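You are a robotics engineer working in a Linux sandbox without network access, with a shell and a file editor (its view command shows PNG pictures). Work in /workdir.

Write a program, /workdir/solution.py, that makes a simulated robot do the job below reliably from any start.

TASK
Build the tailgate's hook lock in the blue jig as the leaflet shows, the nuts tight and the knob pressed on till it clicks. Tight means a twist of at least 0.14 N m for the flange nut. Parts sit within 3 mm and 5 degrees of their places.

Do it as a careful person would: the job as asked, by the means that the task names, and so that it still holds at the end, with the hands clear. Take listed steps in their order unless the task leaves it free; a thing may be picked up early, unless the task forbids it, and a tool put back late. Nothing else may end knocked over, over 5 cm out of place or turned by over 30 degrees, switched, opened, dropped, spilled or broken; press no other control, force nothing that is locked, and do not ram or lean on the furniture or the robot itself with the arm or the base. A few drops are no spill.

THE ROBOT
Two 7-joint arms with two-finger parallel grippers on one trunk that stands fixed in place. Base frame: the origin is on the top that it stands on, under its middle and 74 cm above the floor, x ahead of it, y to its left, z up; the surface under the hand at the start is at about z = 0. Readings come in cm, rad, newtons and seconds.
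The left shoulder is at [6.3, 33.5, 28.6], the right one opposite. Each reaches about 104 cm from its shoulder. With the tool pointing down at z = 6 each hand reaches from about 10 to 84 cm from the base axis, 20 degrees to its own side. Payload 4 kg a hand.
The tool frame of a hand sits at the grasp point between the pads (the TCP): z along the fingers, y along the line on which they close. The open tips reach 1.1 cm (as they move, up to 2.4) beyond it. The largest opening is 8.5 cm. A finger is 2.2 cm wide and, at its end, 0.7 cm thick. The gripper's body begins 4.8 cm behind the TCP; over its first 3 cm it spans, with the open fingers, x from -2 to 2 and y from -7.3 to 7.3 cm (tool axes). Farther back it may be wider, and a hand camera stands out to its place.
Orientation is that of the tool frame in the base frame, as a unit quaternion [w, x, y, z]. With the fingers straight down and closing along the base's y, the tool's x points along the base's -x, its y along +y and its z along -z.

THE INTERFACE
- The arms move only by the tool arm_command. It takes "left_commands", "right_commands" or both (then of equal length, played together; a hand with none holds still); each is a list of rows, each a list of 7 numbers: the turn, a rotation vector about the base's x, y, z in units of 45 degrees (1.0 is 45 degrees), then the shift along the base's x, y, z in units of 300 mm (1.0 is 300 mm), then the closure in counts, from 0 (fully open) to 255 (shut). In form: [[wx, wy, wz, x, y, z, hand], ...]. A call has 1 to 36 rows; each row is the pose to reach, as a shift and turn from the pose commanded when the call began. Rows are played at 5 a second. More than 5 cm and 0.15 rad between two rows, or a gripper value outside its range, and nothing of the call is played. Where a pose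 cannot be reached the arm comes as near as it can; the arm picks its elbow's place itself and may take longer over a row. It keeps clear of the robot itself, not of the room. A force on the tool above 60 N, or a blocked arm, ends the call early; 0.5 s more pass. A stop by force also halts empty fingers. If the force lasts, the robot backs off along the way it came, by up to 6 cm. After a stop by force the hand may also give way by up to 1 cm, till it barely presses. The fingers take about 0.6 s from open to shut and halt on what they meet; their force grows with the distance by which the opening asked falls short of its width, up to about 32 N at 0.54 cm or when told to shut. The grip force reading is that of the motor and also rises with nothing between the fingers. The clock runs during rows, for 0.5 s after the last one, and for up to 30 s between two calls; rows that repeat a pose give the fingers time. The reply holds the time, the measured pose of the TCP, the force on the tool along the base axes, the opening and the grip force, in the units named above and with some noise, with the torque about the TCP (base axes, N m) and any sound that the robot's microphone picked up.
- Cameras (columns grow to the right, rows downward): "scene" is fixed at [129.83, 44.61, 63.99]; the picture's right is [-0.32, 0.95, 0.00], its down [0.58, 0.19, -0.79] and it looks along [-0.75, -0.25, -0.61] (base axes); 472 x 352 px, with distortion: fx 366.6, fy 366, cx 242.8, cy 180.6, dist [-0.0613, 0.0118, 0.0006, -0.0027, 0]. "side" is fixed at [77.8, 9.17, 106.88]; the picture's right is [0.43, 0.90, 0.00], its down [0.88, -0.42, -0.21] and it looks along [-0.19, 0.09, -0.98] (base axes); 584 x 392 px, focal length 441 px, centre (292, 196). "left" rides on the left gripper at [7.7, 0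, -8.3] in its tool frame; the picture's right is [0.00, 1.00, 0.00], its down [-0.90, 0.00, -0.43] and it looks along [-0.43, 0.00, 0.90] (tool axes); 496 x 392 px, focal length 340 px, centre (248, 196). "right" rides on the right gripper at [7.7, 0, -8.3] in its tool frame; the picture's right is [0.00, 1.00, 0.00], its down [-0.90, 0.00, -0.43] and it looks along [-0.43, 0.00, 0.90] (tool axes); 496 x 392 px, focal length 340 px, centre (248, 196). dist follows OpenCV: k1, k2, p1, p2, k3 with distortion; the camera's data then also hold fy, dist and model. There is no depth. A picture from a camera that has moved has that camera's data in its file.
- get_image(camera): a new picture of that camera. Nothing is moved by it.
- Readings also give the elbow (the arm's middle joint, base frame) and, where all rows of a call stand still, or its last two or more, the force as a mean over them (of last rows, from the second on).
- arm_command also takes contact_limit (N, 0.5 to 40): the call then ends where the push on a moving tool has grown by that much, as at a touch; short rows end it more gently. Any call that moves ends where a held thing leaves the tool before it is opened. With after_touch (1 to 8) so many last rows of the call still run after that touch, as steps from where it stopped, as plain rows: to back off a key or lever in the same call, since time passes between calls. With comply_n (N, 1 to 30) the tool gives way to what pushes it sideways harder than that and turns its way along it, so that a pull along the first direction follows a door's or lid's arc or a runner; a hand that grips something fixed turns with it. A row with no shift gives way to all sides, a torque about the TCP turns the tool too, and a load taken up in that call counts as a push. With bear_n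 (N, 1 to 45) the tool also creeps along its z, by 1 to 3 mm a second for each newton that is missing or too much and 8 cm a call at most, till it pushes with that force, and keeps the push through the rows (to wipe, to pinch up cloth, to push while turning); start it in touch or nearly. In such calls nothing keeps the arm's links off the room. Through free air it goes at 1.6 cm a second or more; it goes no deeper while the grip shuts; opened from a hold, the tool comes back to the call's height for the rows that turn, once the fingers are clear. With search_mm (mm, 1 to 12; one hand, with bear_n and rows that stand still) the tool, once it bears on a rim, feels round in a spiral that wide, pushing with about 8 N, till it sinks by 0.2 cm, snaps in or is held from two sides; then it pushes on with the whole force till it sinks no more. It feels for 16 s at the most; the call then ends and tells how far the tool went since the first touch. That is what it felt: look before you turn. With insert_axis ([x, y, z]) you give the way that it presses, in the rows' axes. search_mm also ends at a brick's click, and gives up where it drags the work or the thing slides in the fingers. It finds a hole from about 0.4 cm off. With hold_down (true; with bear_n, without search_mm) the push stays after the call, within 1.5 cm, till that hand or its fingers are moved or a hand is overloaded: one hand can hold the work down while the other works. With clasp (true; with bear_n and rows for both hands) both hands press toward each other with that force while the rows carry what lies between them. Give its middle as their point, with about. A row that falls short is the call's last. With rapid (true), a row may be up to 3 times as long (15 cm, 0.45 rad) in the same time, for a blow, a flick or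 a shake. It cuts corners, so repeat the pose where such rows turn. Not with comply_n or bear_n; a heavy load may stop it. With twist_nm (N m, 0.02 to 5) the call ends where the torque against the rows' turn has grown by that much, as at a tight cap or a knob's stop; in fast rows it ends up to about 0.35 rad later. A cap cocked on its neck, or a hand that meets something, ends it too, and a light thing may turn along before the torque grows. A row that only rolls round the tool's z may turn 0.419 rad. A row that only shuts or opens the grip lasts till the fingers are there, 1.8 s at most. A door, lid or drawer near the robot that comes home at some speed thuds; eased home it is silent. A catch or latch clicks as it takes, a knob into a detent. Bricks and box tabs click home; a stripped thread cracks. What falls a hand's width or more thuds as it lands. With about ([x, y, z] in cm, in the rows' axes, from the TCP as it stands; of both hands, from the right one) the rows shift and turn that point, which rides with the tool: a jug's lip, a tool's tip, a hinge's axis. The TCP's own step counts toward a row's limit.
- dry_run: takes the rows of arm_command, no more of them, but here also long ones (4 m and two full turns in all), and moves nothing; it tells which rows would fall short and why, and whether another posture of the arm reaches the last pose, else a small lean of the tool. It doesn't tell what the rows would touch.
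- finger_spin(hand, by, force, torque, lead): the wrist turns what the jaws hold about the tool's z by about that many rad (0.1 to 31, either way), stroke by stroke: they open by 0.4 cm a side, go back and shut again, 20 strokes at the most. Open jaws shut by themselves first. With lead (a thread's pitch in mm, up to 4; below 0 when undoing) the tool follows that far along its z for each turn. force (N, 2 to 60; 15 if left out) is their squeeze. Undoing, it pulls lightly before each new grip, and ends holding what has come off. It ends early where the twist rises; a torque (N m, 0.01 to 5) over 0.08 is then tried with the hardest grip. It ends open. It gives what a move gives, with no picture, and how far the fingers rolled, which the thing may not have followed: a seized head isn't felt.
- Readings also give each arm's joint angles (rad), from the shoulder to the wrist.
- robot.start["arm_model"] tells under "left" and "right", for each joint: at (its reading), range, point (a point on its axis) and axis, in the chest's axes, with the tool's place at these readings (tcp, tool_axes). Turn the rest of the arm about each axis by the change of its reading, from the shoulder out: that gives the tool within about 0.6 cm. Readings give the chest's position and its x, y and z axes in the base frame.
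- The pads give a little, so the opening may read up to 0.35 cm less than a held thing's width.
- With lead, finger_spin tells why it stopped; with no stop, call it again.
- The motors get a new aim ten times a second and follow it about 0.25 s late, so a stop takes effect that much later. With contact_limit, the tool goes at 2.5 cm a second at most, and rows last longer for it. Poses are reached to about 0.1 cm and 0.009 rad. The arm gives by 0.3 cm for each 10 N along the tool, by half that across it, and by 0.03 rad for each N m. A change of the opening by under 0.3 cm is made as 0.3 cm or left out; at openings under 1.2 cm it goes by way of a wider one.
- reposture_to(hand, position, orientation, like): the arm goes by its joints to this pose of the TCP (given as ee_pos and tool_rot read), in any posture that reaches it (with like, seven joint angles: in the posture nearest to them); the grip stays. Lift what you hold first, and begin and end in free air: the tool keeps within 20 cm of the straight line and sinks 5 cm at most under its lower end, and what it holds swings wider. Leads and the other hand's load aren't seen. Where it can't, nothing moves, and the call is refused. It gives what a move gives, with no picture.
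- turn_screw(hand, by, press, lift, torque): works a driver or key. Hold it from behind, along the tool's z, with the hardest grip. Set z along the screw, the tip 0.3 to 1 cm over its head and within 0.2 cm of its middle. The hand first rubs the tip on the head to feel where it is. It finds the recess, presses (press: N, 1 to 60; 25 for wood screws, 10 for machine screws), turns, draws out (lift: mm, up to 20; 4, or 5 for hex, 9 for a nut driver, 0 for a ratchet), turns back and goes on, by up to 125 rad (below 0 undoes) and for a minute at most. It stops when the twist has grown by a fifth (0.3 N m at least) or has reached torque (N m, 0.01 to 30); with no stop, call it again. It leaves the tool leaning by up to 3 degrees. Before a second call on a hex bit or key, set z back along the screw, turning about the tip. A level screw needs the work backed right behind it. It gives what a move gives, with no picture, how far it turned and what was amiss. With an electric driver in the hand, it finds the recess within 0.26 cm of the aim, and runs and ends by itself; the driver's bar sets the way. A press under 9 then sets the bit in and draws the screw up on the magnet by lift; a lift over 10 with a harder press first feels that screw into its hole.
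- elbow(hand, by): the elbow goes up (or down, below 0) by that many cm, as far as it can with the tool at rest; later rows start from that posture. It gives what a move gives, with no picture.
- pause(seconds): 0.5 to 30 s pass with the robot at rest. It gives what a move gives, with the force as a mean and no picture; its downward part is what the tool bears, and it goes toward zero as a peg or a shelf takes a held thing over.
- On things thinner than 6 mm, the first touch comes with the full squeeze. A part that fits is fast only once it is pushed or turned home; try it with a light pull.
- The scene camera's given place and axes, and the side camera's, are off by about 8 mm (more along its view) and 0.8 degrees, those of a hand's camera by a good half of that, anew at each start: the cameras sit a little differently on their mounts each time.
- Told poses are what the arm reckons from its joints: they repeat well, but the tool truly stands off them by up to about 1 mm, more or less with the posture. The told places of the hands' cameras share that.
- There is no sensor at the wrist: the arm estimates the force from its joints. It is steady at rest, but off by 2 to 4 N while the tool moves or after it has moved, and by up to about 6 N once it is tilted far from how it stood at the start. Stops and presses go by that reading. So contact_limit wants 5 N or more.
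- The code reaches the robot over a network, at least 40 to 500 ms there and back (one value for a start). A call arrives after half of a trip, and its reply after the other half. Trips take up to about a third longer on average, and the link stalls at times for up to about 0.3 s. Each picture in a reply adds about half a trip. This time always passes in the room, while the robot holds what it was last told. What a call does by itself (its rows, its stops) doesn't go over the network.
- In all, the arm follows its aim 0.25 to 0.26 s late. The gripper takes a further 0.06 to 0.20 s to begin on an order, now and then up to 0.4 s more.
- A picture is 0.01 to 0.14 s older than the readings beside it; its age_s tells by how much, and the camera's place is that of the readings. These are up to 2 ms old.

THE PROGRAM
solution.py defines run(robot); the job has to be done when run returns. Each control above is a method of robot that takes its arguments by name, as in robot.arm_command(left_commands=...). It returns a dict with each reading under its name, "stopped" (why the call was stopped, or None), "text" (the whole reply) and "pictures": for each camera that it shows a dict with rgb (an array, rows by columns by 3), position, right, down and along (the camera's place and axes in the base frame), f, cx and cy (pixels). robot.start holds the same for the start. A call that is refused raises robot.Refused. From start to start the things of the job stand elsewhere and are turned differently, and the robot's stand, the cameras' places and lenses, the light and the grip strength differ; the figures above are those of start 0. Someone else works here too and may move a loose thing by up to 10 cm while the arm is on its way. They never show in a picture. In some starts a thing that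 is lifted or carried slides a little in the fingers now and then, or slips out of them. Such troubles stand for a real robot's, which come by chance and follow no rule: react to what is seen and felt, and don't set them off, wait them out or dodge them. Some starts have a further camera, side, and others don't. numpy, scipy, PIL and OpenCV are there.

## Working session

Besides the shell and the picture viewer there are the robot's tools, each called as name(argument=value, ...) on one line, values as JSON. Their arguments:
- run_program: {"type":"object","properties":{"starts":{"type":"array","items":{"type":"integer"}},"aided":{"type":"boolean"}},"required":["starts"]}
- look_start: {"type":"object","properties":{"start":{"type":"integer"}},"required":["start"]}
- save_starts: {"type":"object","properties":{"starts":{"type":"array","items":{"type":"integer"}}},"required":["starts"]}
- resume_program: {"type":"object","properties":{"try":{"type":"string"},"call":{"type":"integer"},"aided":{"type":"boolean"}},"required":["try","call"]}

Start 0 reads:
t: 0.0
left_ee_pos: [48.0, 40.37, 30.87]
left_tool_rot: [0.0, 0.0, 1.0, 0.0]
left_ft_force: [0.0, 0.0, 0.0]
left_torque: [0.0, 0.0, 0.0]
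left_opening: 8.52
left_gripper_force: 0.0
left_joint angles: [0.552, 0.41, 1.079, 1.534, -0.365, 1.414, -2.592]
left_elbow: [21.21, 24.7, 66.89]
right_ee_pos: [37.62, 0.64, 27.03]
right_tool_rot: [0.0, 0.0, 1.0, 0.0]
right_ft_force: [0.0, 0.0, 0.0]
right_torque: [0.0, 0.0, 0.0]
right_opening: 8.52
right_gripper_force: 0.0
right_joint angles: [0.784, 0.396, -0.044, 1.48, 0.017, 1.265, 2.313]
right_elbow: [17.89, -21.9, 67.39]
chest position: [0.01, 0.0, 28.54]
chest axes: [[1.0, 0.0, 0.0], [0.0, 1.0, 0.0], [0.0, 0.0, 1.0]]
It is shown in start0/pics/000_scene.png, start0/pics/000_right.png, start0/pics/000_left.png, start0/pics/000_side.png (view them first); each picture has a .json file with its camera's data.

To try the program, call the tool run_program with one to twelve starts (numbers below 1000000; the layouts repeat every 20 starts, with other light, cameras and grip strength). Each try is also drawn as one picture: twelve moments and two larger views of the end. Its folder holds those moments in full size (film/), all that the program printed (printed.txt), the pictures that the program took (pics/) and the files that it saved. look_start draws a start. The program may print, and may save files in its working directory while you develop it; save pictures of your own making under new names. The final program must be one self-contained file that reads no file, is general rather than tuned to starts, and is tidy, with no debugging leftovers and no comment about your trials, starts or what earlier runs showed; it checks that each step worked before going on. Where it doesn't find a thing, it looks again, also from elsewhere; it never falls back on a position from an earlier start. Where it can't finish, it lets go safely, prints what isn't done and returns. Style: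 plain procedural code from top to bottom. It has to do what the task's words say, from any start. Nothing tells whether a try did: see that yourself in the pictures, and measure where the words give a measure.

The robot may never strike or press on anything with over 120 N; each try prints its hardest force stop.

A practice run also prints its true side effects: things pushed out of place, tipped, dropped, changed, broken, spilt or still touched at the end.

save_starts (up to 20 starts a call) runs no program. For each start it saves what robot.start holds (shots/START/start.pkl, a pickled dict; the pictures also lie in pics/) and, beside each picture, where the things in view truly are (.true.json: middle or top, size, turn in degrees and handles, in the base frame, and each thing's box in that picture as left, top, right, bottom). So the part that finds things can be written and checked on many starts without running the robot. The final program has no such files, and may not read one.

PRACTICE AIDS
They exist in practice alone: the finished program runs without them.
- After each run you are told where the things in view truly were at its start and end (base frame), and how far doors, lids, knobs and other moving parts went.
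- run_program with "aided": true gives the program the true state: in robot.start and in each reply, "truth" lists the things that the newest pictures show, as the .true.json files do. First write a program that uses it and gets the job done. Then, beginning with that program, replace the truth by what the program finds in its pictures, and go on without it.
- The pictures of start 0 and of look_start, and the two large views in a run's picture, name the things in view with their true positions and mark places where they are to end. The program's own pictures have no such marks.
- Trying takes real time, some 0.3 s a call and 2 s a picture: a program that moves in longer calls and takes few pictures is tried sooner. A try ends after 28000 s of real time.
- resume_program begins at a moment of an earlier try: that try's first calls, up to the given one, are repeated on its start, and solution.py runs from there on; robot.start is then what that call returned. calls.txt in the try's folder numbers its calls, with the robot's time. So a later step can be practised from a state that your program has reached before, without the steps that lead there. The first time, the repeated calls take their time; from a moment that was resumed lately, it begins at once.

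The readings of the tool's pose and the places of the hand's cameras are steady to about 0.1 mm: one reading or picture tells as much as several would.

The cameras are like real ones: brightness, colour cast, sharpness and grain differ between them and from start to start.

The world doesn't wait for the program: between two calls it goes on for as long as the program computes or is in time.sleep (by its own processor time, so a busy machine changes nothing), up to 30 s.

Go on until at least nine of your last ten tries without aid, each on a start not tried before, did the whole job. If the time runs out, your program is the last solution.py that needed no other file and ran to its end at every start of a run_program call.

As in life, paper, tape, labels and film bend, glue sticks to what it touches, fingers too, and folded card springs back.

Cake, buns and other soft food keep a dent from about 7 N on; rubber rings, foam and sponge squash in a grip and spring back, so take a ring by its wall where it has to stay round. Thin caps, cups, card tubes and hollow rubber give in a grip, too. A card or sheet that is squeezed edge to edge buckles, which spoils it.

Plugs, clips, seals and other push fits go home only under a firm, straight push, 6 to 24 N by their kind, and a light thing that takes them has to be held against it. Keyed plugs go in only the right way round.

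```bash
cd /workdir; ls -laR . | head -100; nproc; free -g; python3 -V
```

```text
.:
total 16
drwxr-xr-x  4 agent agent 4096 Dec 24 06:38 .
drwxr-xr-x 22 root  root  4096 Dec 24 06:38 ..
drwxr-xr-x  2 agent agent 4096 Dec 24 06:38 pics
drwxr-xr-x  3 agent agent 4096 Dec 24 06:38 start0

./pics:
total 8
drwxr-xr-x 2 agent agent 4096 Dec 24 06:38 .
drwxr-xr-x 4 agent agent 4096 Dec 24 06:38 ..

./start0:
total 12
drwxr-xr-x 3 agent agent 4096 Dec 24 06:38 .
drwxr-xr-x 4 agent agent 4096 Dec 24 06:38 ..
drwxr-xr-x 2 agent agent 4096 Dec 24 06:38 pics

./start0/pics:
total 1164
drwxr-xr-x 2 agent agent   4096 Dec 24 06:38 .
drwxr-xr-x 3 agent agent   4096 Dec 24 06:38 ..
-rw-r--r-- 1 agent agent    193 Jan  1  1970 000_left.json
-rw-r--r-- 1 agent agent 246379 Jan  1  1970 000_left.png
-rw-r--r-- 1 agent agent    192 Jan  1  1970 000_right.json
-rw-r--r-- 1 agent agent 293292 Jan  1  1970 000_right.png
-rw-r--r-- 1 agent agent    274 Jan  1  1970 000_scene.json
-rw-r--r-- 1 agent agent 233624 Jan  1  1970 000_scene.png
-rw-r--r-- 1 agent agent    193 Jan  1  1970 000_side.json
-rw-r--r-- 1 agent agent 384590 Jan  1  1970 000_side.png
2
               total        used        free      shared  buff/cache   available
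Mem:               3           0           3           0           0           3
Swap:              0           0           0
Python 3.13.15
```

View /workdir/start0/pics/000_scene.png

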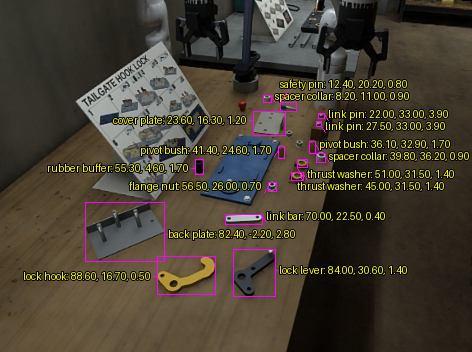

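View /workdir/start0/pics/000_right.png

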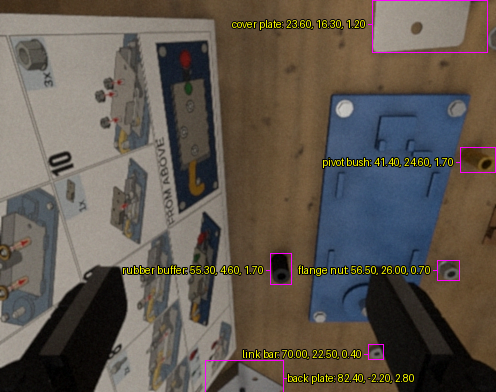

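View /workdir/start0/pics/000_left.png

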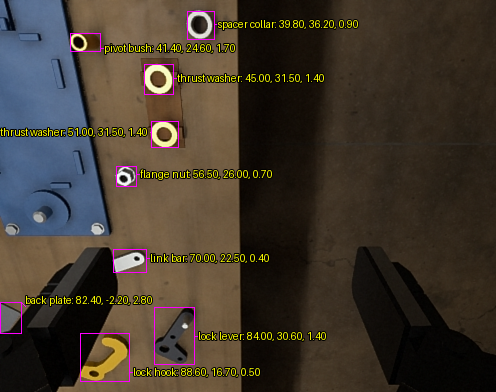

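View /workdir/start0/pics/000_side.png

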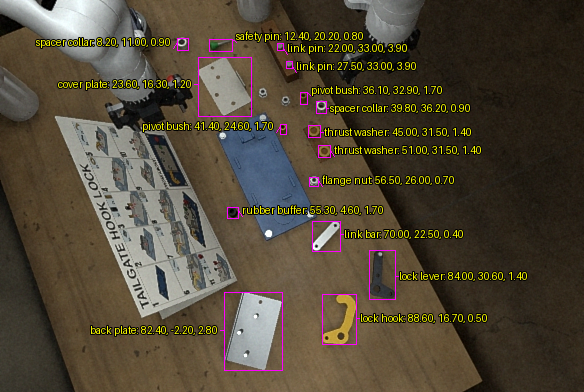

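save_starts(starts=[0,1,2,3,4,5,6,7,8,9,10,11,12,13,14,15,16,17,18,19])

```text
shots/0: start.pkl, pics/000_scene.true.json, pics/000_right.true.json, pics/000_left.true.json, pics/000_side.true.json
shots/1: start.pkl, pics/000_scene.true.json, pics/000_right.true.json, pics/000_left.true.json, pics/000_side.true.json
shots/2: start.pkl, pics/000_scene.true.json, pics/000_right.true.json, pics/000_left.true.json, pics/000_side.true.json
shots/3: start.pkl, pics/000_scene.true.json, pics/000_right.true.json, pics/000_left.true.json, pics/000_side.true.json
shots/4: start.pkl, pics/000_scene.true.json, pics/000_right.true.json, pics/000_left.true.json, pics/000_side.true.json
shots/5: start.pkl, pics/000_scene.true.json, pics/000_right.true.json, pics/000_left.true.json, pics/000_side.true.json
shots/6: start.pkl, pics/000_scene.true.json, pics/000_right.true.json, pics/000_left.true.json, pics/000_side.true.json
shots/7: start.pkl, pics/000_scene.true.json, pics/000_right.true.json, pics/000_left.true.json, pics/000_side.true.json
shots/8: start.pkl, pics/000_scene.true.json, pics/000_right.true.json, pics/000_left.true.json, pics/000_side.true.json
shots/9: start.pkl, pics/000_scene.true.json, pics/000_right.true.json, pics/000_left.true.json, pics/000_side.true.json
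shots/10: start.pkl, pics/000_scene.true.json, pics/000_right.true.json, pics/000_left.true.json, pics/000_side.true.json
shots/11: start.pkl, pics/000_scene.true.json, pics/000_right.true.json, pics/000_left.true.json, pics/000_side.true.json
shots/12: start.pkl, pics/000_scene.true.json, pics/000_right.true.json, pics/000_left.true.json, pics/000_side.true.json
shots/13: start.pkl, pics/000_scene.true.json, pics/000_right.true.json, pics/000_left.true.json, pics/000_side.true.json
shots/14: start.pkl, pics/000_scene.true.json, pics/000_right.true.json, pics/000_left.true.json, pics/000_side.true.json
shots/15: start.pkl, pics/000_scene.true.json, pics/000_right.true.json, pics/000_left.true.json, pics/000_side.true.json
shots/16: start.pkl, pics/000_scene.true.json, pics/000_right.true.json, pics/000_left.true.json, pics/000_side.true.json
shots/17: start.pkl, pics/000_scene.true.json, pics/000_right.true.json, pics/000_left.true.json, pics/000_side.true.json
shots/18: start.pkl, pics/000_scene.true.json, pics/000_right.true.json, pics/000_left.true.json, pics/000_side.true.json
shots/19: start.pkl, pics/000_scene.true.json, pics/000_right.true.json, pics/000_left.true.json, pics/000_side.true.json
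```

```bash
cd /workdir; cat start0/pics/*.json; ls -R shots | head -40; pip list 2>/dev/null
```

```text
{"position": [40.2, 40.36, 39.22], "right": [-0.0013, 1.0, -0.0014], "down": [0.9024, 0.0017, 0.4307], "along": [0.4307, -0.0008, -0.9024], "f": 340.0, "cx": 248.0, "cy": 196.0, "age_s": 0.047}{"position": [30.05, 0.46, 35.35], "right": [-0.0011, 1.0, -0.0017], "down": [0.9025, 0.0017, 0.4307], "along": [0.4307, -0.001, -0.9025], "f": 340.0, "cx": 248.0, "cy": 196.0, "age_s": 0.041}{"position": [129.83, 44.61, 63.99], "right": [-0.316, 0.9488, 0.0], "down": [0.5822, 0.1939, -0.7896], "along": [-0.7492, -0.2495, -0.6136], "f": 366.6, "cx": 242.8, "cy": 180.6, "fy": 366.0, "dist": [-0.0613, 0.0118, 0.0006, -0.0027, 0], "model": "radial", "age_s": 0.038}{"position": [77.8, 9.17, 106.88], "right": [0.4323, 0.9018, 0.0], "down": [0.8817, -0.4226, -0.2099], "along": [-0.1893, 0.0907, -0.9777], "f": 440.8, "cx": 292.0, "cy": 196.0, "age_s": 0.042}shots:
0
1
10
11
12
13
14
15
16
17
18
19
2
3
4
5
6
7
8
9

shots/0:
pics
start.pkl

shots/0/pics:
000_left.json
000_left.png
000_left.true.json
000_right.json
000_right.png
000_right.true.json
000_scene.json
000_scene.png
000_scene.true.json
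000_side.json
000_side.png
000_side.true.json
```

```bash
cd /workdir; mkdir -p v; cat > mont.py <<'E'
import sys,cv2,numpy as np
def mont(files,out,cols=2,scale=1.0,labels=None):
    ims=[cv2.imread(f) if isinstance(f,str) else f for f in files]
    ims=[cv2.resize(i,None,fx=scale,fy=scale,interpolation=cv2.INTER_CUBIC) for i in ims]
    h=max(i.shape[0] for i in ims);w=max(i.shape[1] for i in ims)
    rows=(len(ims)+cols-1)//cols
    M=np.zeros((rows*h,cols*w,3),np.uint8)
    for k,i in enumerate(ims):
        r,c=divmod(k,cols);M[r*h:r*h+i.shape[0],c*w:c*w+i.shape[1]]=i
        lab=labels[k] if labels else (files[k][-28:] if isinstance(files[k],str) else '')
        cv2.putText(M,lab,(c*w+3,r*h+12),0,0.4,(0,255,0),1)
    cv2.imwrite(out,M)
if __name__=='__main__':
    mont(sys.argv[4:],sys.argv[1],int(sys.argv[2]),float(sys.argv[3]))
E
python3 mont.py v/a.png 3 1 shots/{0,1,2,3,4,5,6,7,8}/pics/000_side.png; python3 mont.py v/b.png 4 1 shots/{0,1,2,3,4,5,6,7,8,9,10,11}/pics/000_scene.png
python3 - <<'E'
import json,glob
for s in range(20):
    d={}
    for f in glob.glob(f'/workdir/shots/{s}/pics/*.true.json'):
        for t in json.load(open(f))['things']:
            d[(t['name'],tuple(t['centre']))]=t
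    if s<4:
      print(s)
      for k in sorted(d): print('  ',k,d[k]['size'],d[k]['yaw'],d[k]['tilt'],d[k]['foot_top_z'],{a:b for a,b in d[k].items() if a not in('name','centre','size','yaw','tilt','foot_top_z','box')})
E
```

```text
0
   ('back plate', (82.4, -2.2, 2.8)) [15.6, 9.3, 5.5] 140.0 0 [0.0, 5.5] {}
   ('cover plate', (23.6, 16.3, 1.2)) [14.6, 8.7, 2.4] -176.0 0 [0.0, 2.4] {}
   ('flange nut', (56.5, 26.0, 0.7)) [2.2, 2.2, 1.4] -85.0 0 [0.0, 1.4] {}
   ('link bar', (70.0, 22.5, 0.4)) [8.8, 2.0, 0.8] 111.0 0 [0.0, 0.8] {}
   ('link pin', (22.0, 33.0, 3.9)) [1.6, 1.6, 2.7] -180.0 0 [2.5, 5.2] {}
   ('link pin', (27.5, 33.0, 3.9)) [1.6, 1.6, 2.7] 180.0 0 [2.5, 5.2] {}
   ('lock hook', (88.6, 16.7, 0.5)) [11.3, 7.1, 1.0] -33.0 0 [0.0, 1.0] {}
   ('lock lever', (84.0, 30.6, 1.4)) [10.9, 6.0, 2.8] 149.0 0 [0.0, 2.8] {}
   ('pivot bush', (36.1, 32.9, 1.7)) [1.6, 1.6, 3.3] 175.0 0 [0.0, 3.3] {}
   ('pivot bush', (41.4, 24.6, 1.7)) [1.6, 1.6, 3.3] 140.0 0 [0.0, 3.3] {}
   ('rubber buffer', (55.3, 4.6, 1.7)) [2.2, 2.2, 3.3] -59.0 0 [0.0, 3.3] {}
   ('safety pin', (12.4, 20.2, 0.8)) [2.2, 2.2, 5.8] 0.0 81 [-0.9, 2.5] {}
   ('spacer collar', (8.2, 11.0, 0.9)) [2.5, 2.5, 1.8] 162.0 0 [0.0, 1.8] {}
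   ('spacer collar', (39.8, 36.2, 0.9)) [2.5, 2.5, 1.8] -83.0 0 [0.0, 1.8] {}
   ('thrust washer', (45.0, 31.5, 1.4)) [3.0, 3.0, 0.4] 180.0 0 [1.2, 1.6] {}
   ('thrust washer', (51.0, 31.5, 1.4)) [3.0, 3.0, 0.4] 180.0 0 [1.2, 1.6] {}
1
   ('back plate', (19.9, -9.0, 2.8)) [15.6, 9.3, 5.5] 29.0 0 [0.0, 5.5] {}
   ('cover plate', (77.5, -11.9, 1.2)) [14.6, 8.7, 2.4] -166.0 0 [0.0, 2.4] {}
   ('flange nut', (65.7, -27.1, 0.7)) [2.2, 2.2, 1.4] 72.0 0 [0.0, 1.4] {}
   ('link bar', (63.6, -38.4, 0.4)) [8.8, 2.0, 0.8] -8.0 0 [0.0, 0.8] {}
   ('link pin', (72.5, -33.0, 3.9)) [1.6, 1.6, 2.7] 0.0 0 [2.5, 5.2] {}
   ('link pin', (78.0, -33.0, 3.9)) [1.6, 1.6, 2.7] 0.0 0 [2.5, 5.2] {}
   ('lock hook', (32.2, -31.9, 0.5)) [11.3, 7.1, 1.0] 155.0 0 [0.0, 1.0] {}
   ('lock lever', (18.0, -25.6, 1.4)) [10.9, 6.0, 2.8] -81.0 0 [0.0, 2.8] {}
   ('pivot bush', (61.4, -33.5, 1.7)) [1.6, 1.6, 3.3] 107.0 0 [0.0, 3.3] {}
   ('pivot bush', (62.3, -3.7, 1.7)) [1.6, 1.6, 3.3] 140.0 0 [0.0, 3.3] {}
   ('rubber buffer', (32.7, -19.9, 1.7)) [2.2, 2.2, 3.3] -72.0 0 [0.0, 3.3] {}
   ('safety pin', (92.5, -26.3, 0.8)) [2.2, 2.2, 5.8] 89.0 81 [-0.9, 2.5] {}
   ('spacer collar', (60.4, -29.1, 0.9)) [2.5, 2.5, 1.8] -56.0 0 [0.0, 1.8] {}
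   ('spacer collar', (100.1, -24.7, 0.9)) [2.5, 2.5, 1.8] -17.0 0 [0.0, 1.8] {}
   ('thrust washer', (49.0, -31.5, 1.4)) [3.0, 3.0, 0.4] 0.0 0 [1.2, 1.6] {}
   ('thrust washer', (54.5, -31.1, 1.4)) [3.0, 3.0, 0.4] -2.0 0 [1.2, 1.6] {}
2
   ('back plate', (85.1, 2.5, 2.8)) [15.6, 9.3, 5.5] -151.0 0 [0.0, 5.5] {}
   ('cover plate', (22.2, 8.2, 1.2)) [14.6, 8.7, 2.4] 178.0 0 [0.0, 2.4] {}
   ('flange nut', (33.9, 26.2, 0.7)) [2.2, 2.2, 1.4] 171.0 0 [0.0, 1.4] {}
   ('flange nut', (34.5, 1.4, 0.7)) [2.2, 2.2, 1.4] 105.0 0 [0.0, 1.4] {}
   ('flange nut', (47.2, 3.8, 0.7)) [2.2, 2.2, 1.4] -83.0 0 [0.0, 1.4] {}
   ('link bar', (60.6, 30.5, 0.4)) [8.8, 2.0, 0.8] 91.0 0 [0.0, 0.8] {}
   ('lock hook', (82.9, 18.8, 0.5)) [11.3, 7.1, 1.0] 174.0 0 [0.0, 1.0] {}
   ('lock lever', (92.1, 32.6, 1.4)) [10.9, 6.0, 2.8] -56.0 0 [0.0, 2.8] {}
   ('pivot bush', (11.9, 3.8, 1.7)) [1.6, 1.6, 3.3] -165.0 0 [0.0, 3.3] {}
   ('pivot bush', (33.9, 11.7, 1.7)) [1.6, 1.6, 3.3] 45.0 0 [0.0, 3.3] {}
   ('rubber buffer', (6.9, 23.5, 1.7)) [2.2, 2.2, 3.3] 135.0 0 [0.0, 3.3] {}
   ('safety pin', (27.1, 18.5, 0.8)) [2.2, 2.2, 5.8] -120.0 81 [-0.9, 2.5] {}
   ('spacer collar', (4.9, 7.0, 0.9)) [2.5, 2.5, 1.8] -35.0 0 [0.0, 1.8] {}
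   ('spacer collar', (24.0, 0.0, 0.9)) [2.5, 2.5, 1.8] -143.0 0 [0.0, 1.8] {}
   ('thrust washer', (44.8, 31.1, 1.4)) [3.0, 3.0, 0.4] -180.0 0 [1.2, 1.6] {}
   ('thrust washer', (50.8, 31.0, 1.4)) [3.0, 3.0, 0.4] 179.0 0 [1.2, 1.6] {}
3
   ('back plate', (15.6, -19.7, 2.8)) [15.6, 9.3, 5.5] -177.0 0 [0.0, 5.5] {}
   ('cover plate', (80.6, -9.5, 1.2)) [14.6, 8.7, 2.4] 95.0 0 [0.0, 2.4] {}
   ('flange nut', (71.2, -19.0, 0.7)) [2.2, 2.2, 1.4] -146.0 0 [0.0, 1.4] {}
   ('link bar', (46.4, -0.3, 0.4)) [8.8, 2.0, 0.8] -118.0 0 [0.0, 0.8] {}
   ('link pin', (72.5, -33.0, 3.9)) [1.6, 1.6, 2.7] 0.0 0 [2.5, 5.2] {}
   ('link pin', (78.0, -33.0, 3.9)) [1.6, 1.6, 2.7] 0.0 0 [2.5, 5.2] {}
   ('lock hook', (38.2, -31.3, 0.5)) [11.3, 7.1, 1.0] -178.0 0 [0.0, 1.0] {}
   ('lock lever', (24.8, -33.7, 1.4)) [10.9, 6.0, 2.8] 7.0 0 [0.0, 2.8] {}
   ('pivot bush', (44.1, -8.1, 1.7)) [1.6, 1.6, 3.3] 83.0 0 [0.0, 3.3] {}
   ('pivot bush', (64.8, -3.2, 1.7)) [1.6, 1.6, 3.3] 151.0 0 [0.0, 3.3] {}
   ('rubber buffer', (47.9, -7.8, 1.7)) [2.2, 2.2, 3.3] -53.0 0 [0.0, 3.3] {}
   ('safety pin', (87.4, -28.5, 0.8)) [2.2, 2.2, 5.8] 67.0 81 [-0.9, 2.5] {}
   ('spacer collar', (65.9, -36.3, 0.9)) [2.5, 2.5, 1.8] -46.0 0 [0.0, 1.8] {}
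   ('spacer collar', (100.2, -28.1, 0.9)) [2.5, 2.5, 1.8] -137.0 0 [0.0, 1.8] {}
   ('thrust washer', (49.5, -32.1, 1.4)) [3.0, 3.0, 0.4] 0.0 0 [1.2, 1.6] {}
   ('thrust washer', (55.1, -31.2, 1.4)) [3.0, 3.0, 0.4] 5.0 0 [1.2, 1.6] {}
```

View /workdir/v/a.png

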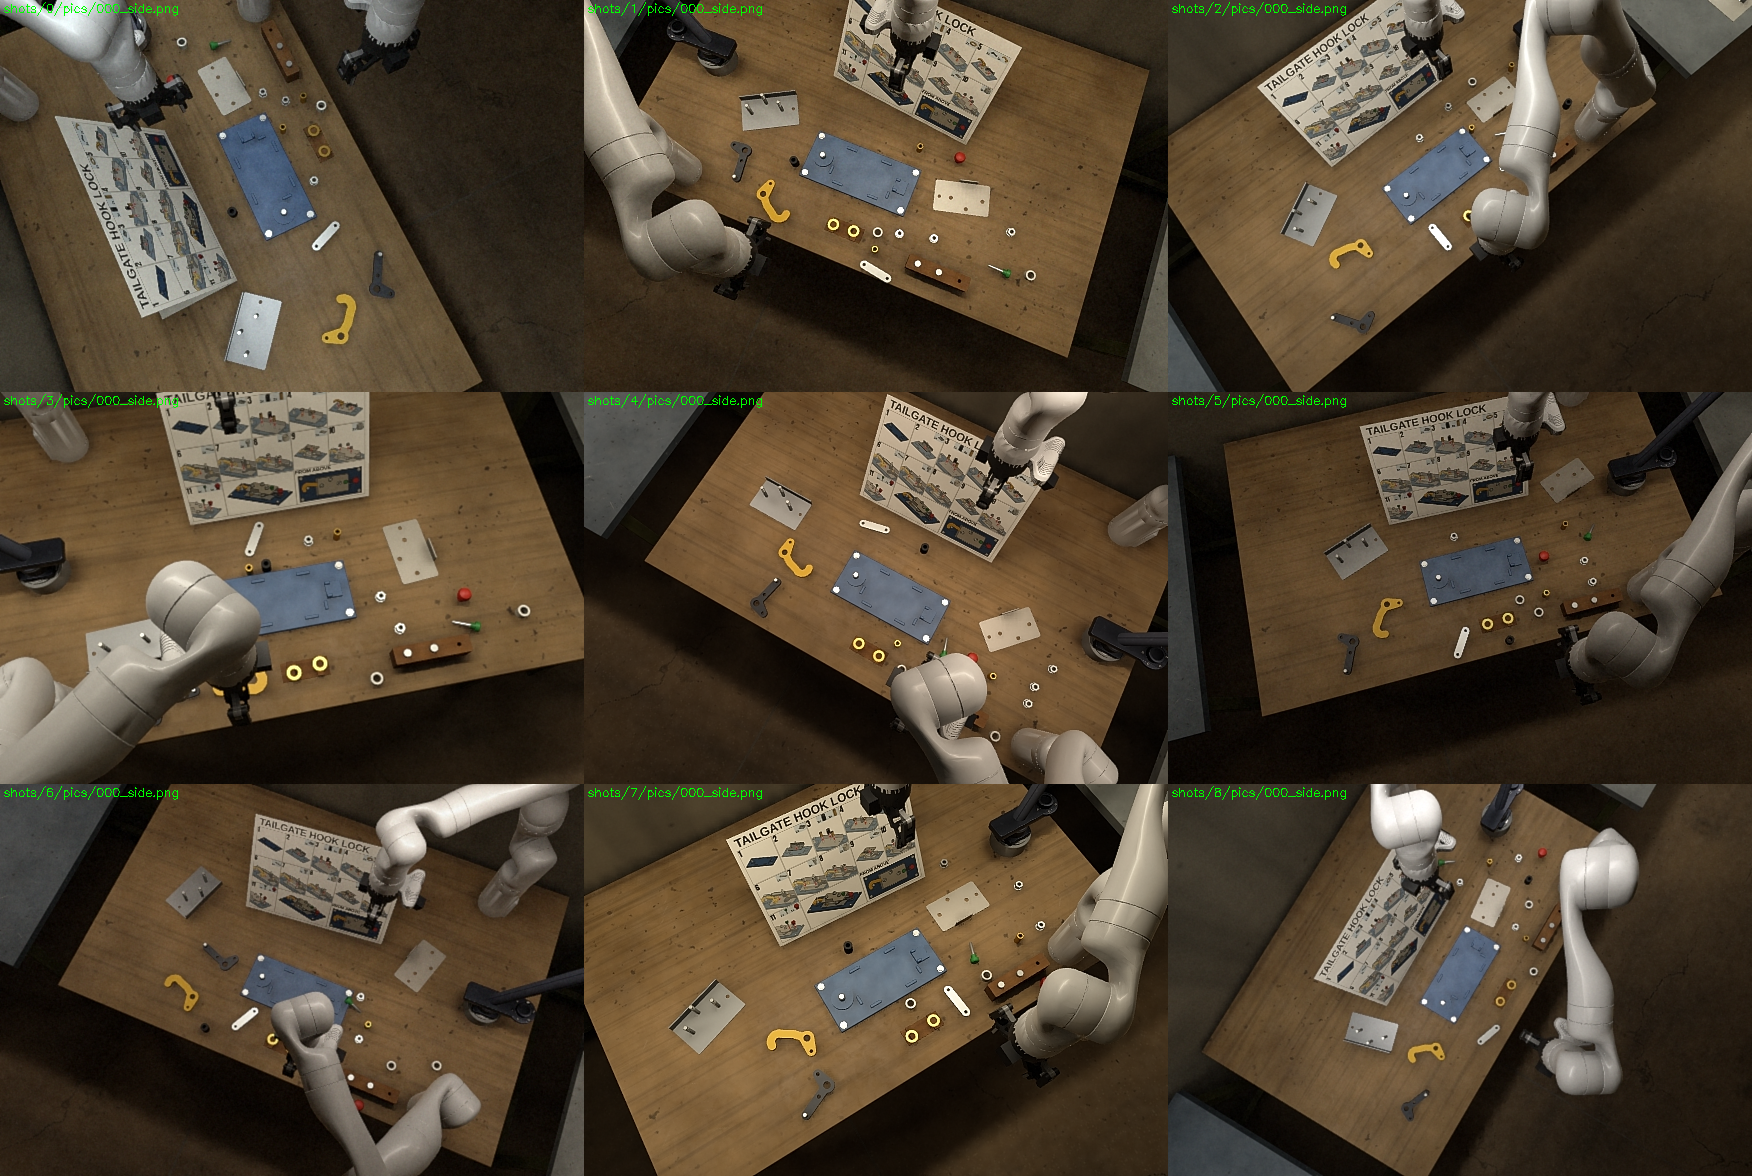

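View /workdir/v/b.png

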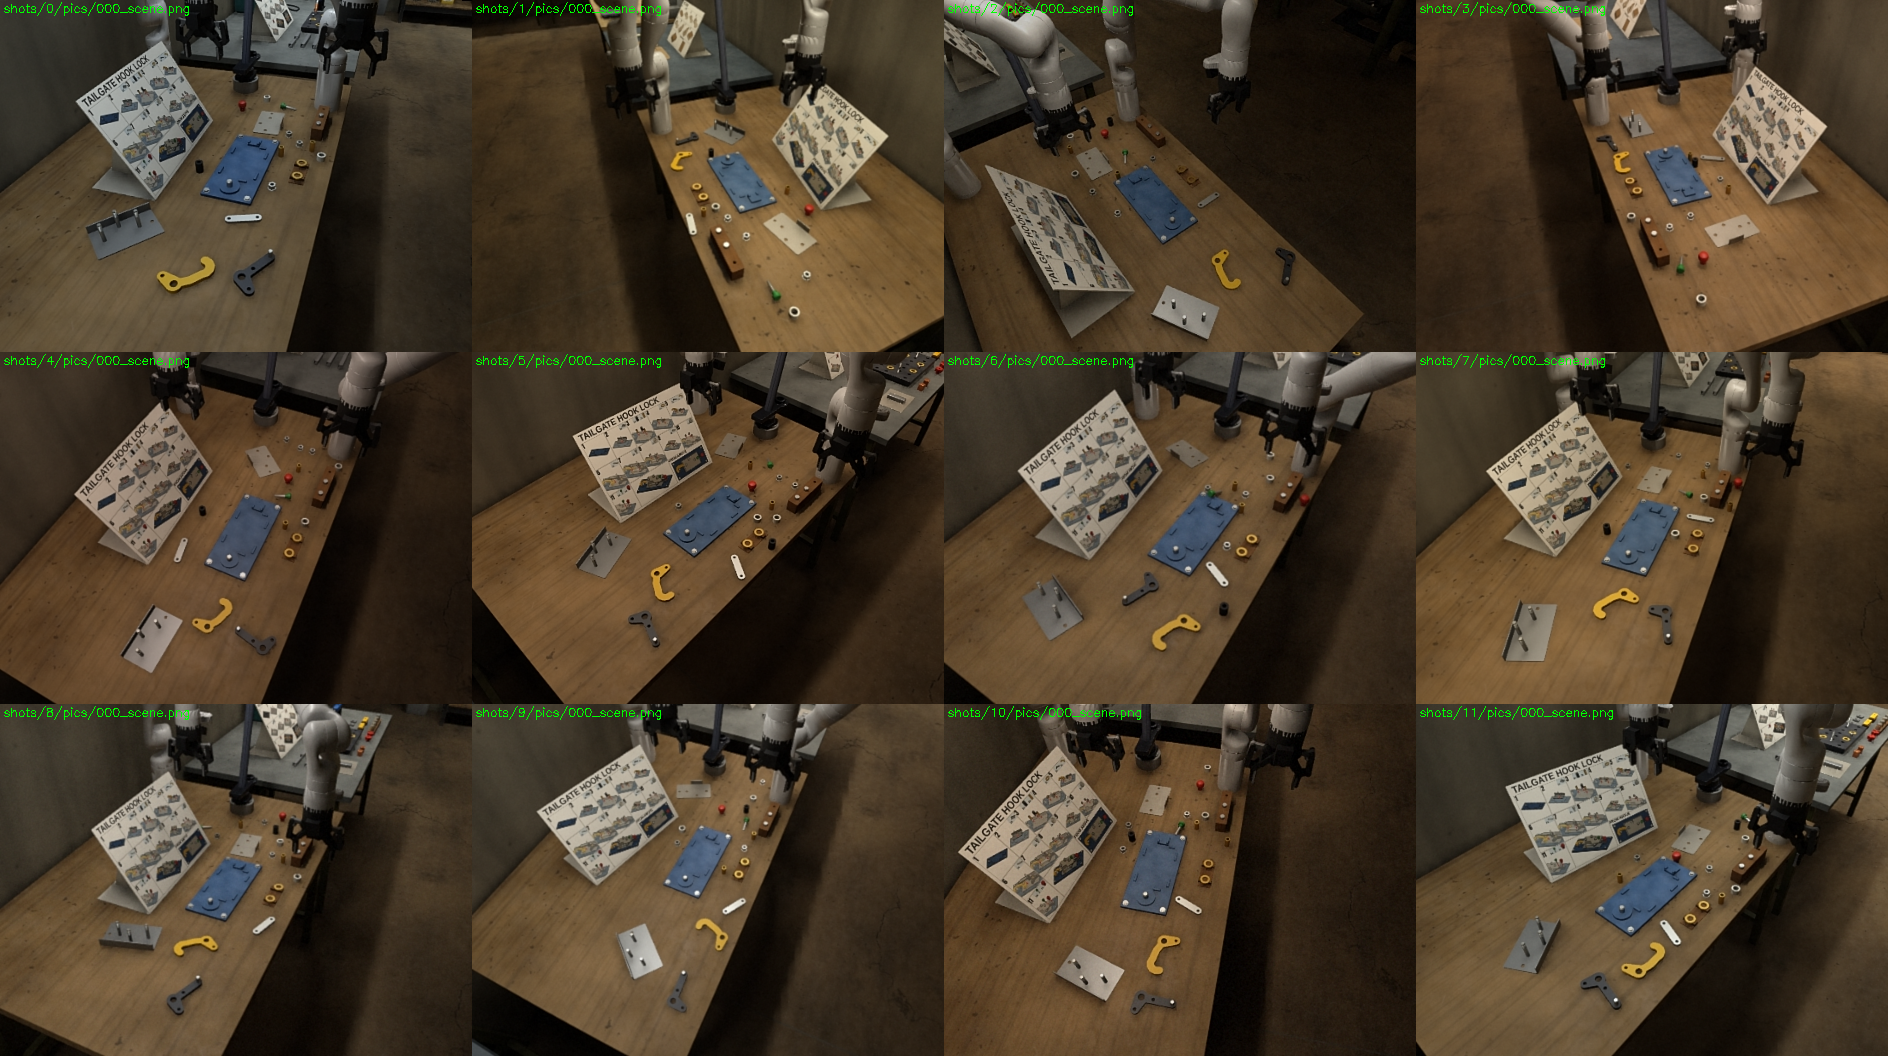

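```bash
cd /workdir; python3 - <<'E'
import json,glob,pickle
from collections import defaultdict
for s in range(20):
    d={}
    for f in glob.glob(f'/workdir/shots/{s}/pics/*.true.json'):
        for t in json.load(open(f))['things']:
            d[(t['name'],tuple(t['centre']))]=t
    st=pickle.load(open(f'shots/{s}/start.pkl','rb'))
    print(s,st['left_ee_pos'],st['right_ee_pos'],st['chest position'],list(st['pictures']),st['arm_model']['left']['point'][0],st['arm_model']['right']['point'][0], st['pictures']['left']['f'],st['pictures']['left']['rgb'].shape, 'dist' in st['pictures']['left'])
    print('   ','; '.join(f"{k[0].split()[0][:4]}{k[0].split()[1][:3]} {k[1][0]:.0f},{k[1][1]:.0f}" for k in sorted(d)))
E
```

```text
0 [48.0, 40.37, 30.87] [37.62, 0.64, 27.03] [0.01, 0.0, 28.54] ['scene', 'right', 'left', 'side'] [6.0, 33.0, -12.83] [6.0, -33.0, -12.83] 340.0 (392, 496, 3) False
    backpla 82,-2; covepla 24,16; flannut 56,26; linkbar 70,22; linkpin 22,33; linkpin 28,33; lockhoo 89,17; locklev 84,31; pivobus 36,33; pivobus 41,25; rubbbuf 55,5; safepin 12,20; spaccol 8,11; spaccol 40,36; thruwas 45,32; thruwas 51,32
1 [54.34, 0.78, 30.71] [42.09, -46.47, 29.41] [-0.0, 0.01, 28.57] ['scene', 'right', 'left', 'side'] [6.0, 33.0, -12.83] [6.0, -33.0, -12.83] 340.0 (392, 496, 3) False
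    backpla 20,-9; covepla 78,-12; flannut 66,-27; linkbar 64,-38; linkpin 72,-33; linkpin 78,-33; lockhoo 32,-32; locklev 18,-26; pivobus 61,-34; pivobus 62,-4; rubbbuf 33,-20; safepin 92,-26; spaccol 60,-29; spaccol 100,-25; thruwas 49,-32; thruwas 54,-31
2 [53.71, 41.75, 26.69] [37.6, -0.25, 26.32] [0.02, -0.0, 28.57] ['scene', 'right', 'left', 'side'] [6.0, 33.0, -12.83] [6.0, -33.0, -12.83] 340.0 (392, 496, 3) False
    backpla 85,2; covepla 22,8; flannut 34,26; flannut 34,1; flannut 47,4; linkbar 61,30; lockhoo 83,19; locklev 92,33; pivobus 12,4; pivobus 34,12; rubbbuf 7,24; safepin 27,18; spaccol 5,7; spaccol 24,0; thruwas 45,31; thruwas 51,31
3 [45.25, 8.04, 35.32] [40.01, -36.81, 30.9] [0.01, -0.01, 28.57] ['scene', 'right', 'left', 'side'] [6.0, 33.0, -12.83] [6.0, -33.0, -12.83] 340.0 (392, 496, 3) False
    backpla 16,-20; covepla 81,-10; flannut 71,-19; linkbar 46,-0; linkpin 72,-33; linkpin 78,-33; lockhoo 38,-31; locklev 25,-34; pivobus 44,-8; pivobus 65,-3; rubbbuf 48,-8; safepin 87,-28; spaccol 66,-36; spaccol 100,-28; thruwas 50,-32; thruwas 55,-31
4 [40.35, 36.39, 33.11] [45.33, -7.58, 33.65] [0.01, 0.02, 28.58] ['scene', 'right', 'left', 'side'] [6.0, 33.0, -12.83] [6.0, -33.0, -12.83] 340.0 (392, 496, 3) False
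    backpla 96,7; covepla 23,8; flannut 9,12; linkbar 68,0; linkpin 27,33; linkpin 32,33; lockhoo 83,19; locklev 84,32; pivobus 22,22; pivobus 47,26; rubbbuf 53,-0; safepin 36,21; spaccol 15,35; spaccol 43,32; thruwas 50,32; thruwas 56,31
5 [40.22, 48.12, 31.58] [37.59, 0.58, 29.26] [0.01, -0.0, 28.58] ['scene', 'right', 'left', 'side'] [6.0, 33.0, -12.83] [6.0, -33.0, -12.83] 340.0 (392, 496, 3) False
    backpla 82,2; covepla 16,-4; flannut 19,27; linkbar 59,34; linkpin 22,33; linkpin 28,33; lockhoo 77,23; locklev 90,30; pivobus 22,10; pivobus 33,28; rubbbuf 46,37; safepin 15,13; spaccol 37,32; spaccol 41,27; thruwas 45,31; thruwas 51,32
6 [41.69, 34.86, 29.95] [37.48, -3.3, 30.57] [-0.01, 0.0, 28.59] ['scene', 'right', 'left', 'side'] [6.0, 33.0, -12.83] [6.0, -33.0, -12.83] 340.0 (392, 496, 3) False
    backpla 91,-2; covepla 20,-6; flannut 51,26; linkbar 61,28; linkpin 22,33; linkpin 28,33; lockhoo 81,28; locklev 76,14; pivobus 28,17; pivobus 36,24; rubbbuf 70,35; safepin 34,13; spaccol 7,20; spaccol 18,25; thruwas 45,31; thruwas 51,31
7 [41.42, 47.09, 26.32] [37.54, -2.18, 30.96] [0.0, -0.0, 28.57] ['scene', 'right', 'left', 'side'] [6.0, 33.0, -12.83] [6.0, -33.0, -12.83] 340.0 (392, 496, 3) False
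    backpla 90,3; covepla 23,9; flannut 19,-3; linkbar 37,30; linkpin 22,33; linkpin 28,33; lockhoo 76,19; locklev 78,32; pivobus 15,25; pivobus 30,38; rubbbuf 53,5; safepin 27,22; spaccol 28,29; spaccol 47,25; thruwas 45,32; thruwas 51,32
8 [56.4, 44.24, 25.37] [37.62, -1.1, 32.88] [0.01, -0.0, 28.57] ['scene', 'right', 'left', 'side'] [6.0, 33.0, -12.83] [6.0, -33.0, -12.83] 340.0 (392, 496, 3) False
    backpla 81,0; covepla 24,12; flannut 7,13; flannut 24,0; flannut 27,24; linkbar 62,34; lockhoo 78,19; locklev 93,26; pivobus 14,5; pivobus 29,28; rubbbuf 12,19; safepin 20,-7; spaccol 19,24; spaccol 37,36; thruwas 44,32; thruwas 51,32
9 [41.98, 34.58, 35.47] [37.61, 1.02, 34.91] [0.0, -0.01, 28.58] ['scene', 'right', 'left', 'side'] [6.0, 33.0, -12.83] [6.0, -33.0, -12.83] 340.0 (392, 496, 3) False
    backpla 89,14; covepla 17,-2; flannut 0,23; linkbar 63,35; linkpin 22,33; linkpin 28,33; lockhoo 75,32; locklev 94,31; pivobus 32,30; pivobus 52,26; rubbbuf 20,23; safepin 27,25; spaccol 12,23; spaccol 40,4; thruwas 45,32; thruwas 51,32
10 [43.15, 44.37, 35.33] [37.58, -1.18, 27.9] [-0.0, 0.01, 28.57] ['scene', 'right', 'left', 'side'] [6.0, 33.0, -12.83] [6.0, -33.0, -12.83] 340.0 (392, 496, 3) False
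    backpla 85,7; covepla 20,8; flannut 25,21; linkbar 60,28; linkpin 22,33; linkpin 28,33; lockhoo 77,25; locklev 90,26; pivobus 30,25; pivobus 35,36; rubbbuf 40,5; safepin 33,20; spaccol -0,24; spaccol 25,27; thruwas 45,32; thruwas 51,32
11 [46.31, 46.21, 26.48] [37.62, 0.65, 28.37] [-0.01, 0.01, 28.59] ['scene', 'right', 'left', 'side'] [6.0, 33.0, -12.83] [6.0, -33.0, -12.83] 340.0 (392, 496, 3) False
    backpla 88,5; covepla 26,10; flannut 46,3; linkbar 62,30; linkpin 27,33; linkpin 32,33; lockhoo 73,30; locklev 86,28; pivobus 45,34; pivobus 57,6; rubbbuf 11,19; safepin 5,20; spaccol 16,25; spaccol 39,35; thruwas 50,32; thruwas 56,32
12 [36.56, 8.85, 34.0] [45.99, -40.97, 31.0] [-0.0, -0.0, 28.58] ['scene', 'right', 'left', 'side'] [6.0, 33.0, -12.83] [6.0, -33.0, -12.83] 340.0 (392, 496, 3) False
    backpla 14,1; covepla 86,-8; flannut 71,-10; linkbar 38,-31; linkpin 72,-33; linkpin 78,-33; lockhoo 23,-28; locklev 32,-7; pivobus 54,-26; pivobus 77,-28; rubbbuf 61,-1; safepin 65,-30; spaccol 80,-24; spaccol 99,-8; thruwas 49,-32; thruwas 55,-31
13 [54.28, 2.89, 28.62] [48.75, -44.46, 26.18] [0.0, -0.01, 28.59] ['scene', 'right', 'left', 'side'] [6.0, 33.0, -12.83] [6.0, -33.0, -12.83] 340.0 (392, 496, 3) False
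    backpla 18,-4; covepla 75,-15; flannut 76,-38; linkbar 39,-6; linkpin 72,-33; linkpin 78,-33; lockhoo 14,-22; locklev 28,-30; pivobus 42,-33; pivobus 76,-2; rubbbuf 53,-3; safepin 61,-33; spaccol 74,-7; spaccol 90,-27; thruwas 49,-32; thruwas 55,-32
14 [42.14, 46.47, 26.32] [37.58, -1.99, 31.9] [-0.01, 0.02, 28.58] ['scene', 'right', 'left', 'side'] [6.0, 33.0, -12.83] [6.0, -33.0, -12.83] 340.0 (392, 496, 3) False
    backpla 86,9; covepla 15,-4; flannut 24,26; linkbar 69,9; linkpin 22,33; linkpin 28,33; lockhoo 77,27; locklev 80,36; pivobus 16,23; pivobus 58,28; rubbbuf 66,37; safepin 37,30; spaccol 11,26; spaccol 32,36; thruwas 45,32; thruwas 51,32
15 [41.39, 54.91, 28.55] [37.66, 1.69, 31.72] [-0.01, -0.01, 28.6] ['scene', 'right', 'left', 'side'] [6.0, 33.0, -12.83] [6.0, -33.0, -12.83] 340.0 (392, 496, 3) False
    backpla 78,7; covepla 23,8; flannut 40,26; linkbar 56,36; linkpin 22,33; linkpin 28,33; lockhoo 74,23; locklev 91,24; pivobus 12,25; pivobus 28,21; rubbbuf 57,28; safepin 31,28; spaccol 9,1; spaccol 24,-4; thruwas 45,32; thruwas 51,32
16 [37.56, -2.18, 27.63] [43.68, -51.86, 26.09] [-0.01, -0.0, 28.56] ['scene', 'right', 'left', 'side'] [6.0, 33.0, -12.83] [6.0, -33.0, -12.83] 340.0 (392, 496, 3) False
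    backpla 24,-7; covepla 80,-1; flannut 66,-35; linkbar 59,-34; linkpin 72,-33; linkpin 78,-33; lockhoo 27,-28; locklev 6,-21; pivobus 44,-33; pivobus 65,-24; rubbbuf 86,-23; safepin 88,-18; spaccol 72,-28; spaccol 76,-20; thruwas 49,-32; thruwas 55,-32
17 [54.07, 5.63, 34.37] [47.03, -48.64, 34.07] [0.0, 0.02, 28.59] ['scene', 'right', 'left', 'side'] [6.0, 33.0, -12.83] [6.0, -33.0, -12.83] 340.0 (392, 496, 3) False
    backpla 16,-9; covepla 80,5; flannut 92,-34; linkbar 36,-30; linkpin 72,-33; linkpin 78,-33; lockhoo 24,-24; locklev 20,-35; pivobus 69,-20; pivobus 82,-14; rubbbuf 69,-26; safepin 75,-27; spaccol 55,-5; spaccol 74,-20; thruwas 49,-32; thruwas 55,-32
18 [48.41, 45.07, 25.99] [37.57, -2.21, 32.52] [-0.0, -0.0, 28.58] ['scene', 'right', 'left', 'side'] [6.0, 33.0, -12.83] [6.0, -33.0, -12.83] 340.0 (392, 496, 3) False
    backpla 78,8; covepla 23,12; flannut 6,26; linkbar 71,35; linkpin 22,33; linkpin 28,33; lockhoo 74,21; locklev 83,32; pivobus 25,23; pivobus 57,24; rubbbuf 16,24; safepin 1,9; spaccol 10,10; spaccol 40,26; thruwas 45,32; thruwas 51,32
19 [45.39, 44.42, 34.47] [37.19, -5.66, 35.46] [-0.02, 0.0, 28.58] ['scene', 'right', 'left', 'side'] [6.0, 33.0, -12.83] [6.0, -33.0, -12.83] 340.0 (392, 496, 3) False
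    backpla 80,8; covepla 20,5; flannut 26,26; linkbar 85,34; linkpin 22,33; linkpin 28,33; lockhoo 70,29; locklev 88,24; pivobus 47,36; pivobus 60,28; rubbbuf 31,15; safepin 36,29; spaccol 20,20; spaccol 50,24; thruwas 44,31; thruwas 51,32
```

```bash
cd /workdir; cat > geo.py <<'E'
import numpy as np, cv2, pickle, json
def ray(c,u,v):
    x=(u-c['cx'])/c['f']; y=(v-c['cy'])/c.get('fy',c['f'])
    if 'dist' in c:
        K=np.array([[c['f'],0,c['cx']],[0,c.get('fy',c['f']),c['cy']],[0,0,1]])
        x,y=cv2.undistortPoints(np.array([[[u,v]]],float),K,np.array(c['dist'],float))[0,0]
    d=np.array(c['along'])+x*np.array(c['right'])+y*np.array(c['down'])
    return np.array(c['position'],float),d/np.linalg.norm(d)
def tri(obs):
    A=np.zeros((3,3));b=np.zeros(3)
    for c,u,v in obs:
        o,d=ray(c,u,v);M=np.eye(3)-np.outer(d,d);A+=M;b+=M@o
    return np.linalg.solve(A,b)
def onz(c,u,v,z):
    o,d=ray(c,u,v);return o+d*(z-o[2])/d[2]
E
python3 - <<'E'
from geo import *
s=pickle.load(open('shots/0/start.pkl','rb'))['pictures']
for a,b in [((56,116),(163,41)),((141,317),(76,101)),((165,130),(213,125)),((236,281),(158,197))]:
    print(tri([(s['side'],*a),(s['scene'],*b)]))
for p in [(222,135),(263,118),(311,213),(268,233),(284,211)]: print(onz(s['side'],*p,1.5))
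E
```

```text
[ 29.3189492  -15.88314914  29.41495561]
[ 70.12517136 -15.75173168  28.01785151]
[27.436376   -1.59763371  1.29849001]
[69.33508341 -0.2426836   2.76785749]
[35.59214661  9.83356956  1.5       ]
[35.92414576 21.06309383  1.5       ]
[63.19098307 21.27866908  1.5       ]
[63.1014106   9.81879094  1.5       ]
[59.91545961 15.58505279  1.5       ]
```

```bash
cd /workdir; cat > solution.py <<'E'
import numpy as np, pickle, os, sys
from scipy.spatial.transform import Rotation as Rot
def quat(R):
    q=Rot.from_matrix(R).as_quat(); return [float(q[3]),float(q[0]),float(q[1]),float(q[2])]
def run(robot):
    print(os.getcwd(), os.listdir('.'), sys.version, [a for a in dir(robot) if not a.startswith('_')])
    print(robot.start['text'])
    print(robot.start.get('truth'))
    r=robot.arm_command(right_commands=[[0,0,0,0,0,i*4/30,0] for i in range(1,5)])
    print(r['text'], r.keys(), r['pictures'].keys())
    n=np.array([0,.87,.49]); up=np.array([0,-.49,.87])
    r=robot.reposture_to(hand='right',position=[25,-35,45],orientation=[0,0,1,0])
    print(r['text'])
    pit=np.radians(12)
    z=np.array([0,-np.cos(pit),-np.sin(pit)]); y=np.array([-1.,0,0]); x=np.cross(y,z)
    R=np.c_[x,y,z]
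    along=R@np.array([-.43,0,.903])
    first=True
    for h in (26,17,9):
      for xx in ((64,55,46,36) if h!=17 else (36,46,55,64)):
        tgt=np.array([xx,-1,2])+up*h
        cam=tgt-along*17.5
        p=cam-R@np.array([7.7,0,-8.3])
        try:
            if first:
                r=robot.reposture_to(hand='left',position=list(map(float,p+[0,10,8])),orientation=quat(R)); first=False
            cur=np.array(r['left_ee_pos']); d=p-cur; k=int(np.ceil(np.linalg.norm(d)/3))
            r=robot.arm_command(left_commands=[[0,0,0,*map(float,d*i/k/30),0] for i in range(1,k+1)])
            print(p,r['text'])
            robot.get_image(camera='left')
        except robot.Refused as e: print('refused',e)
E
```

```text
(no output)
```

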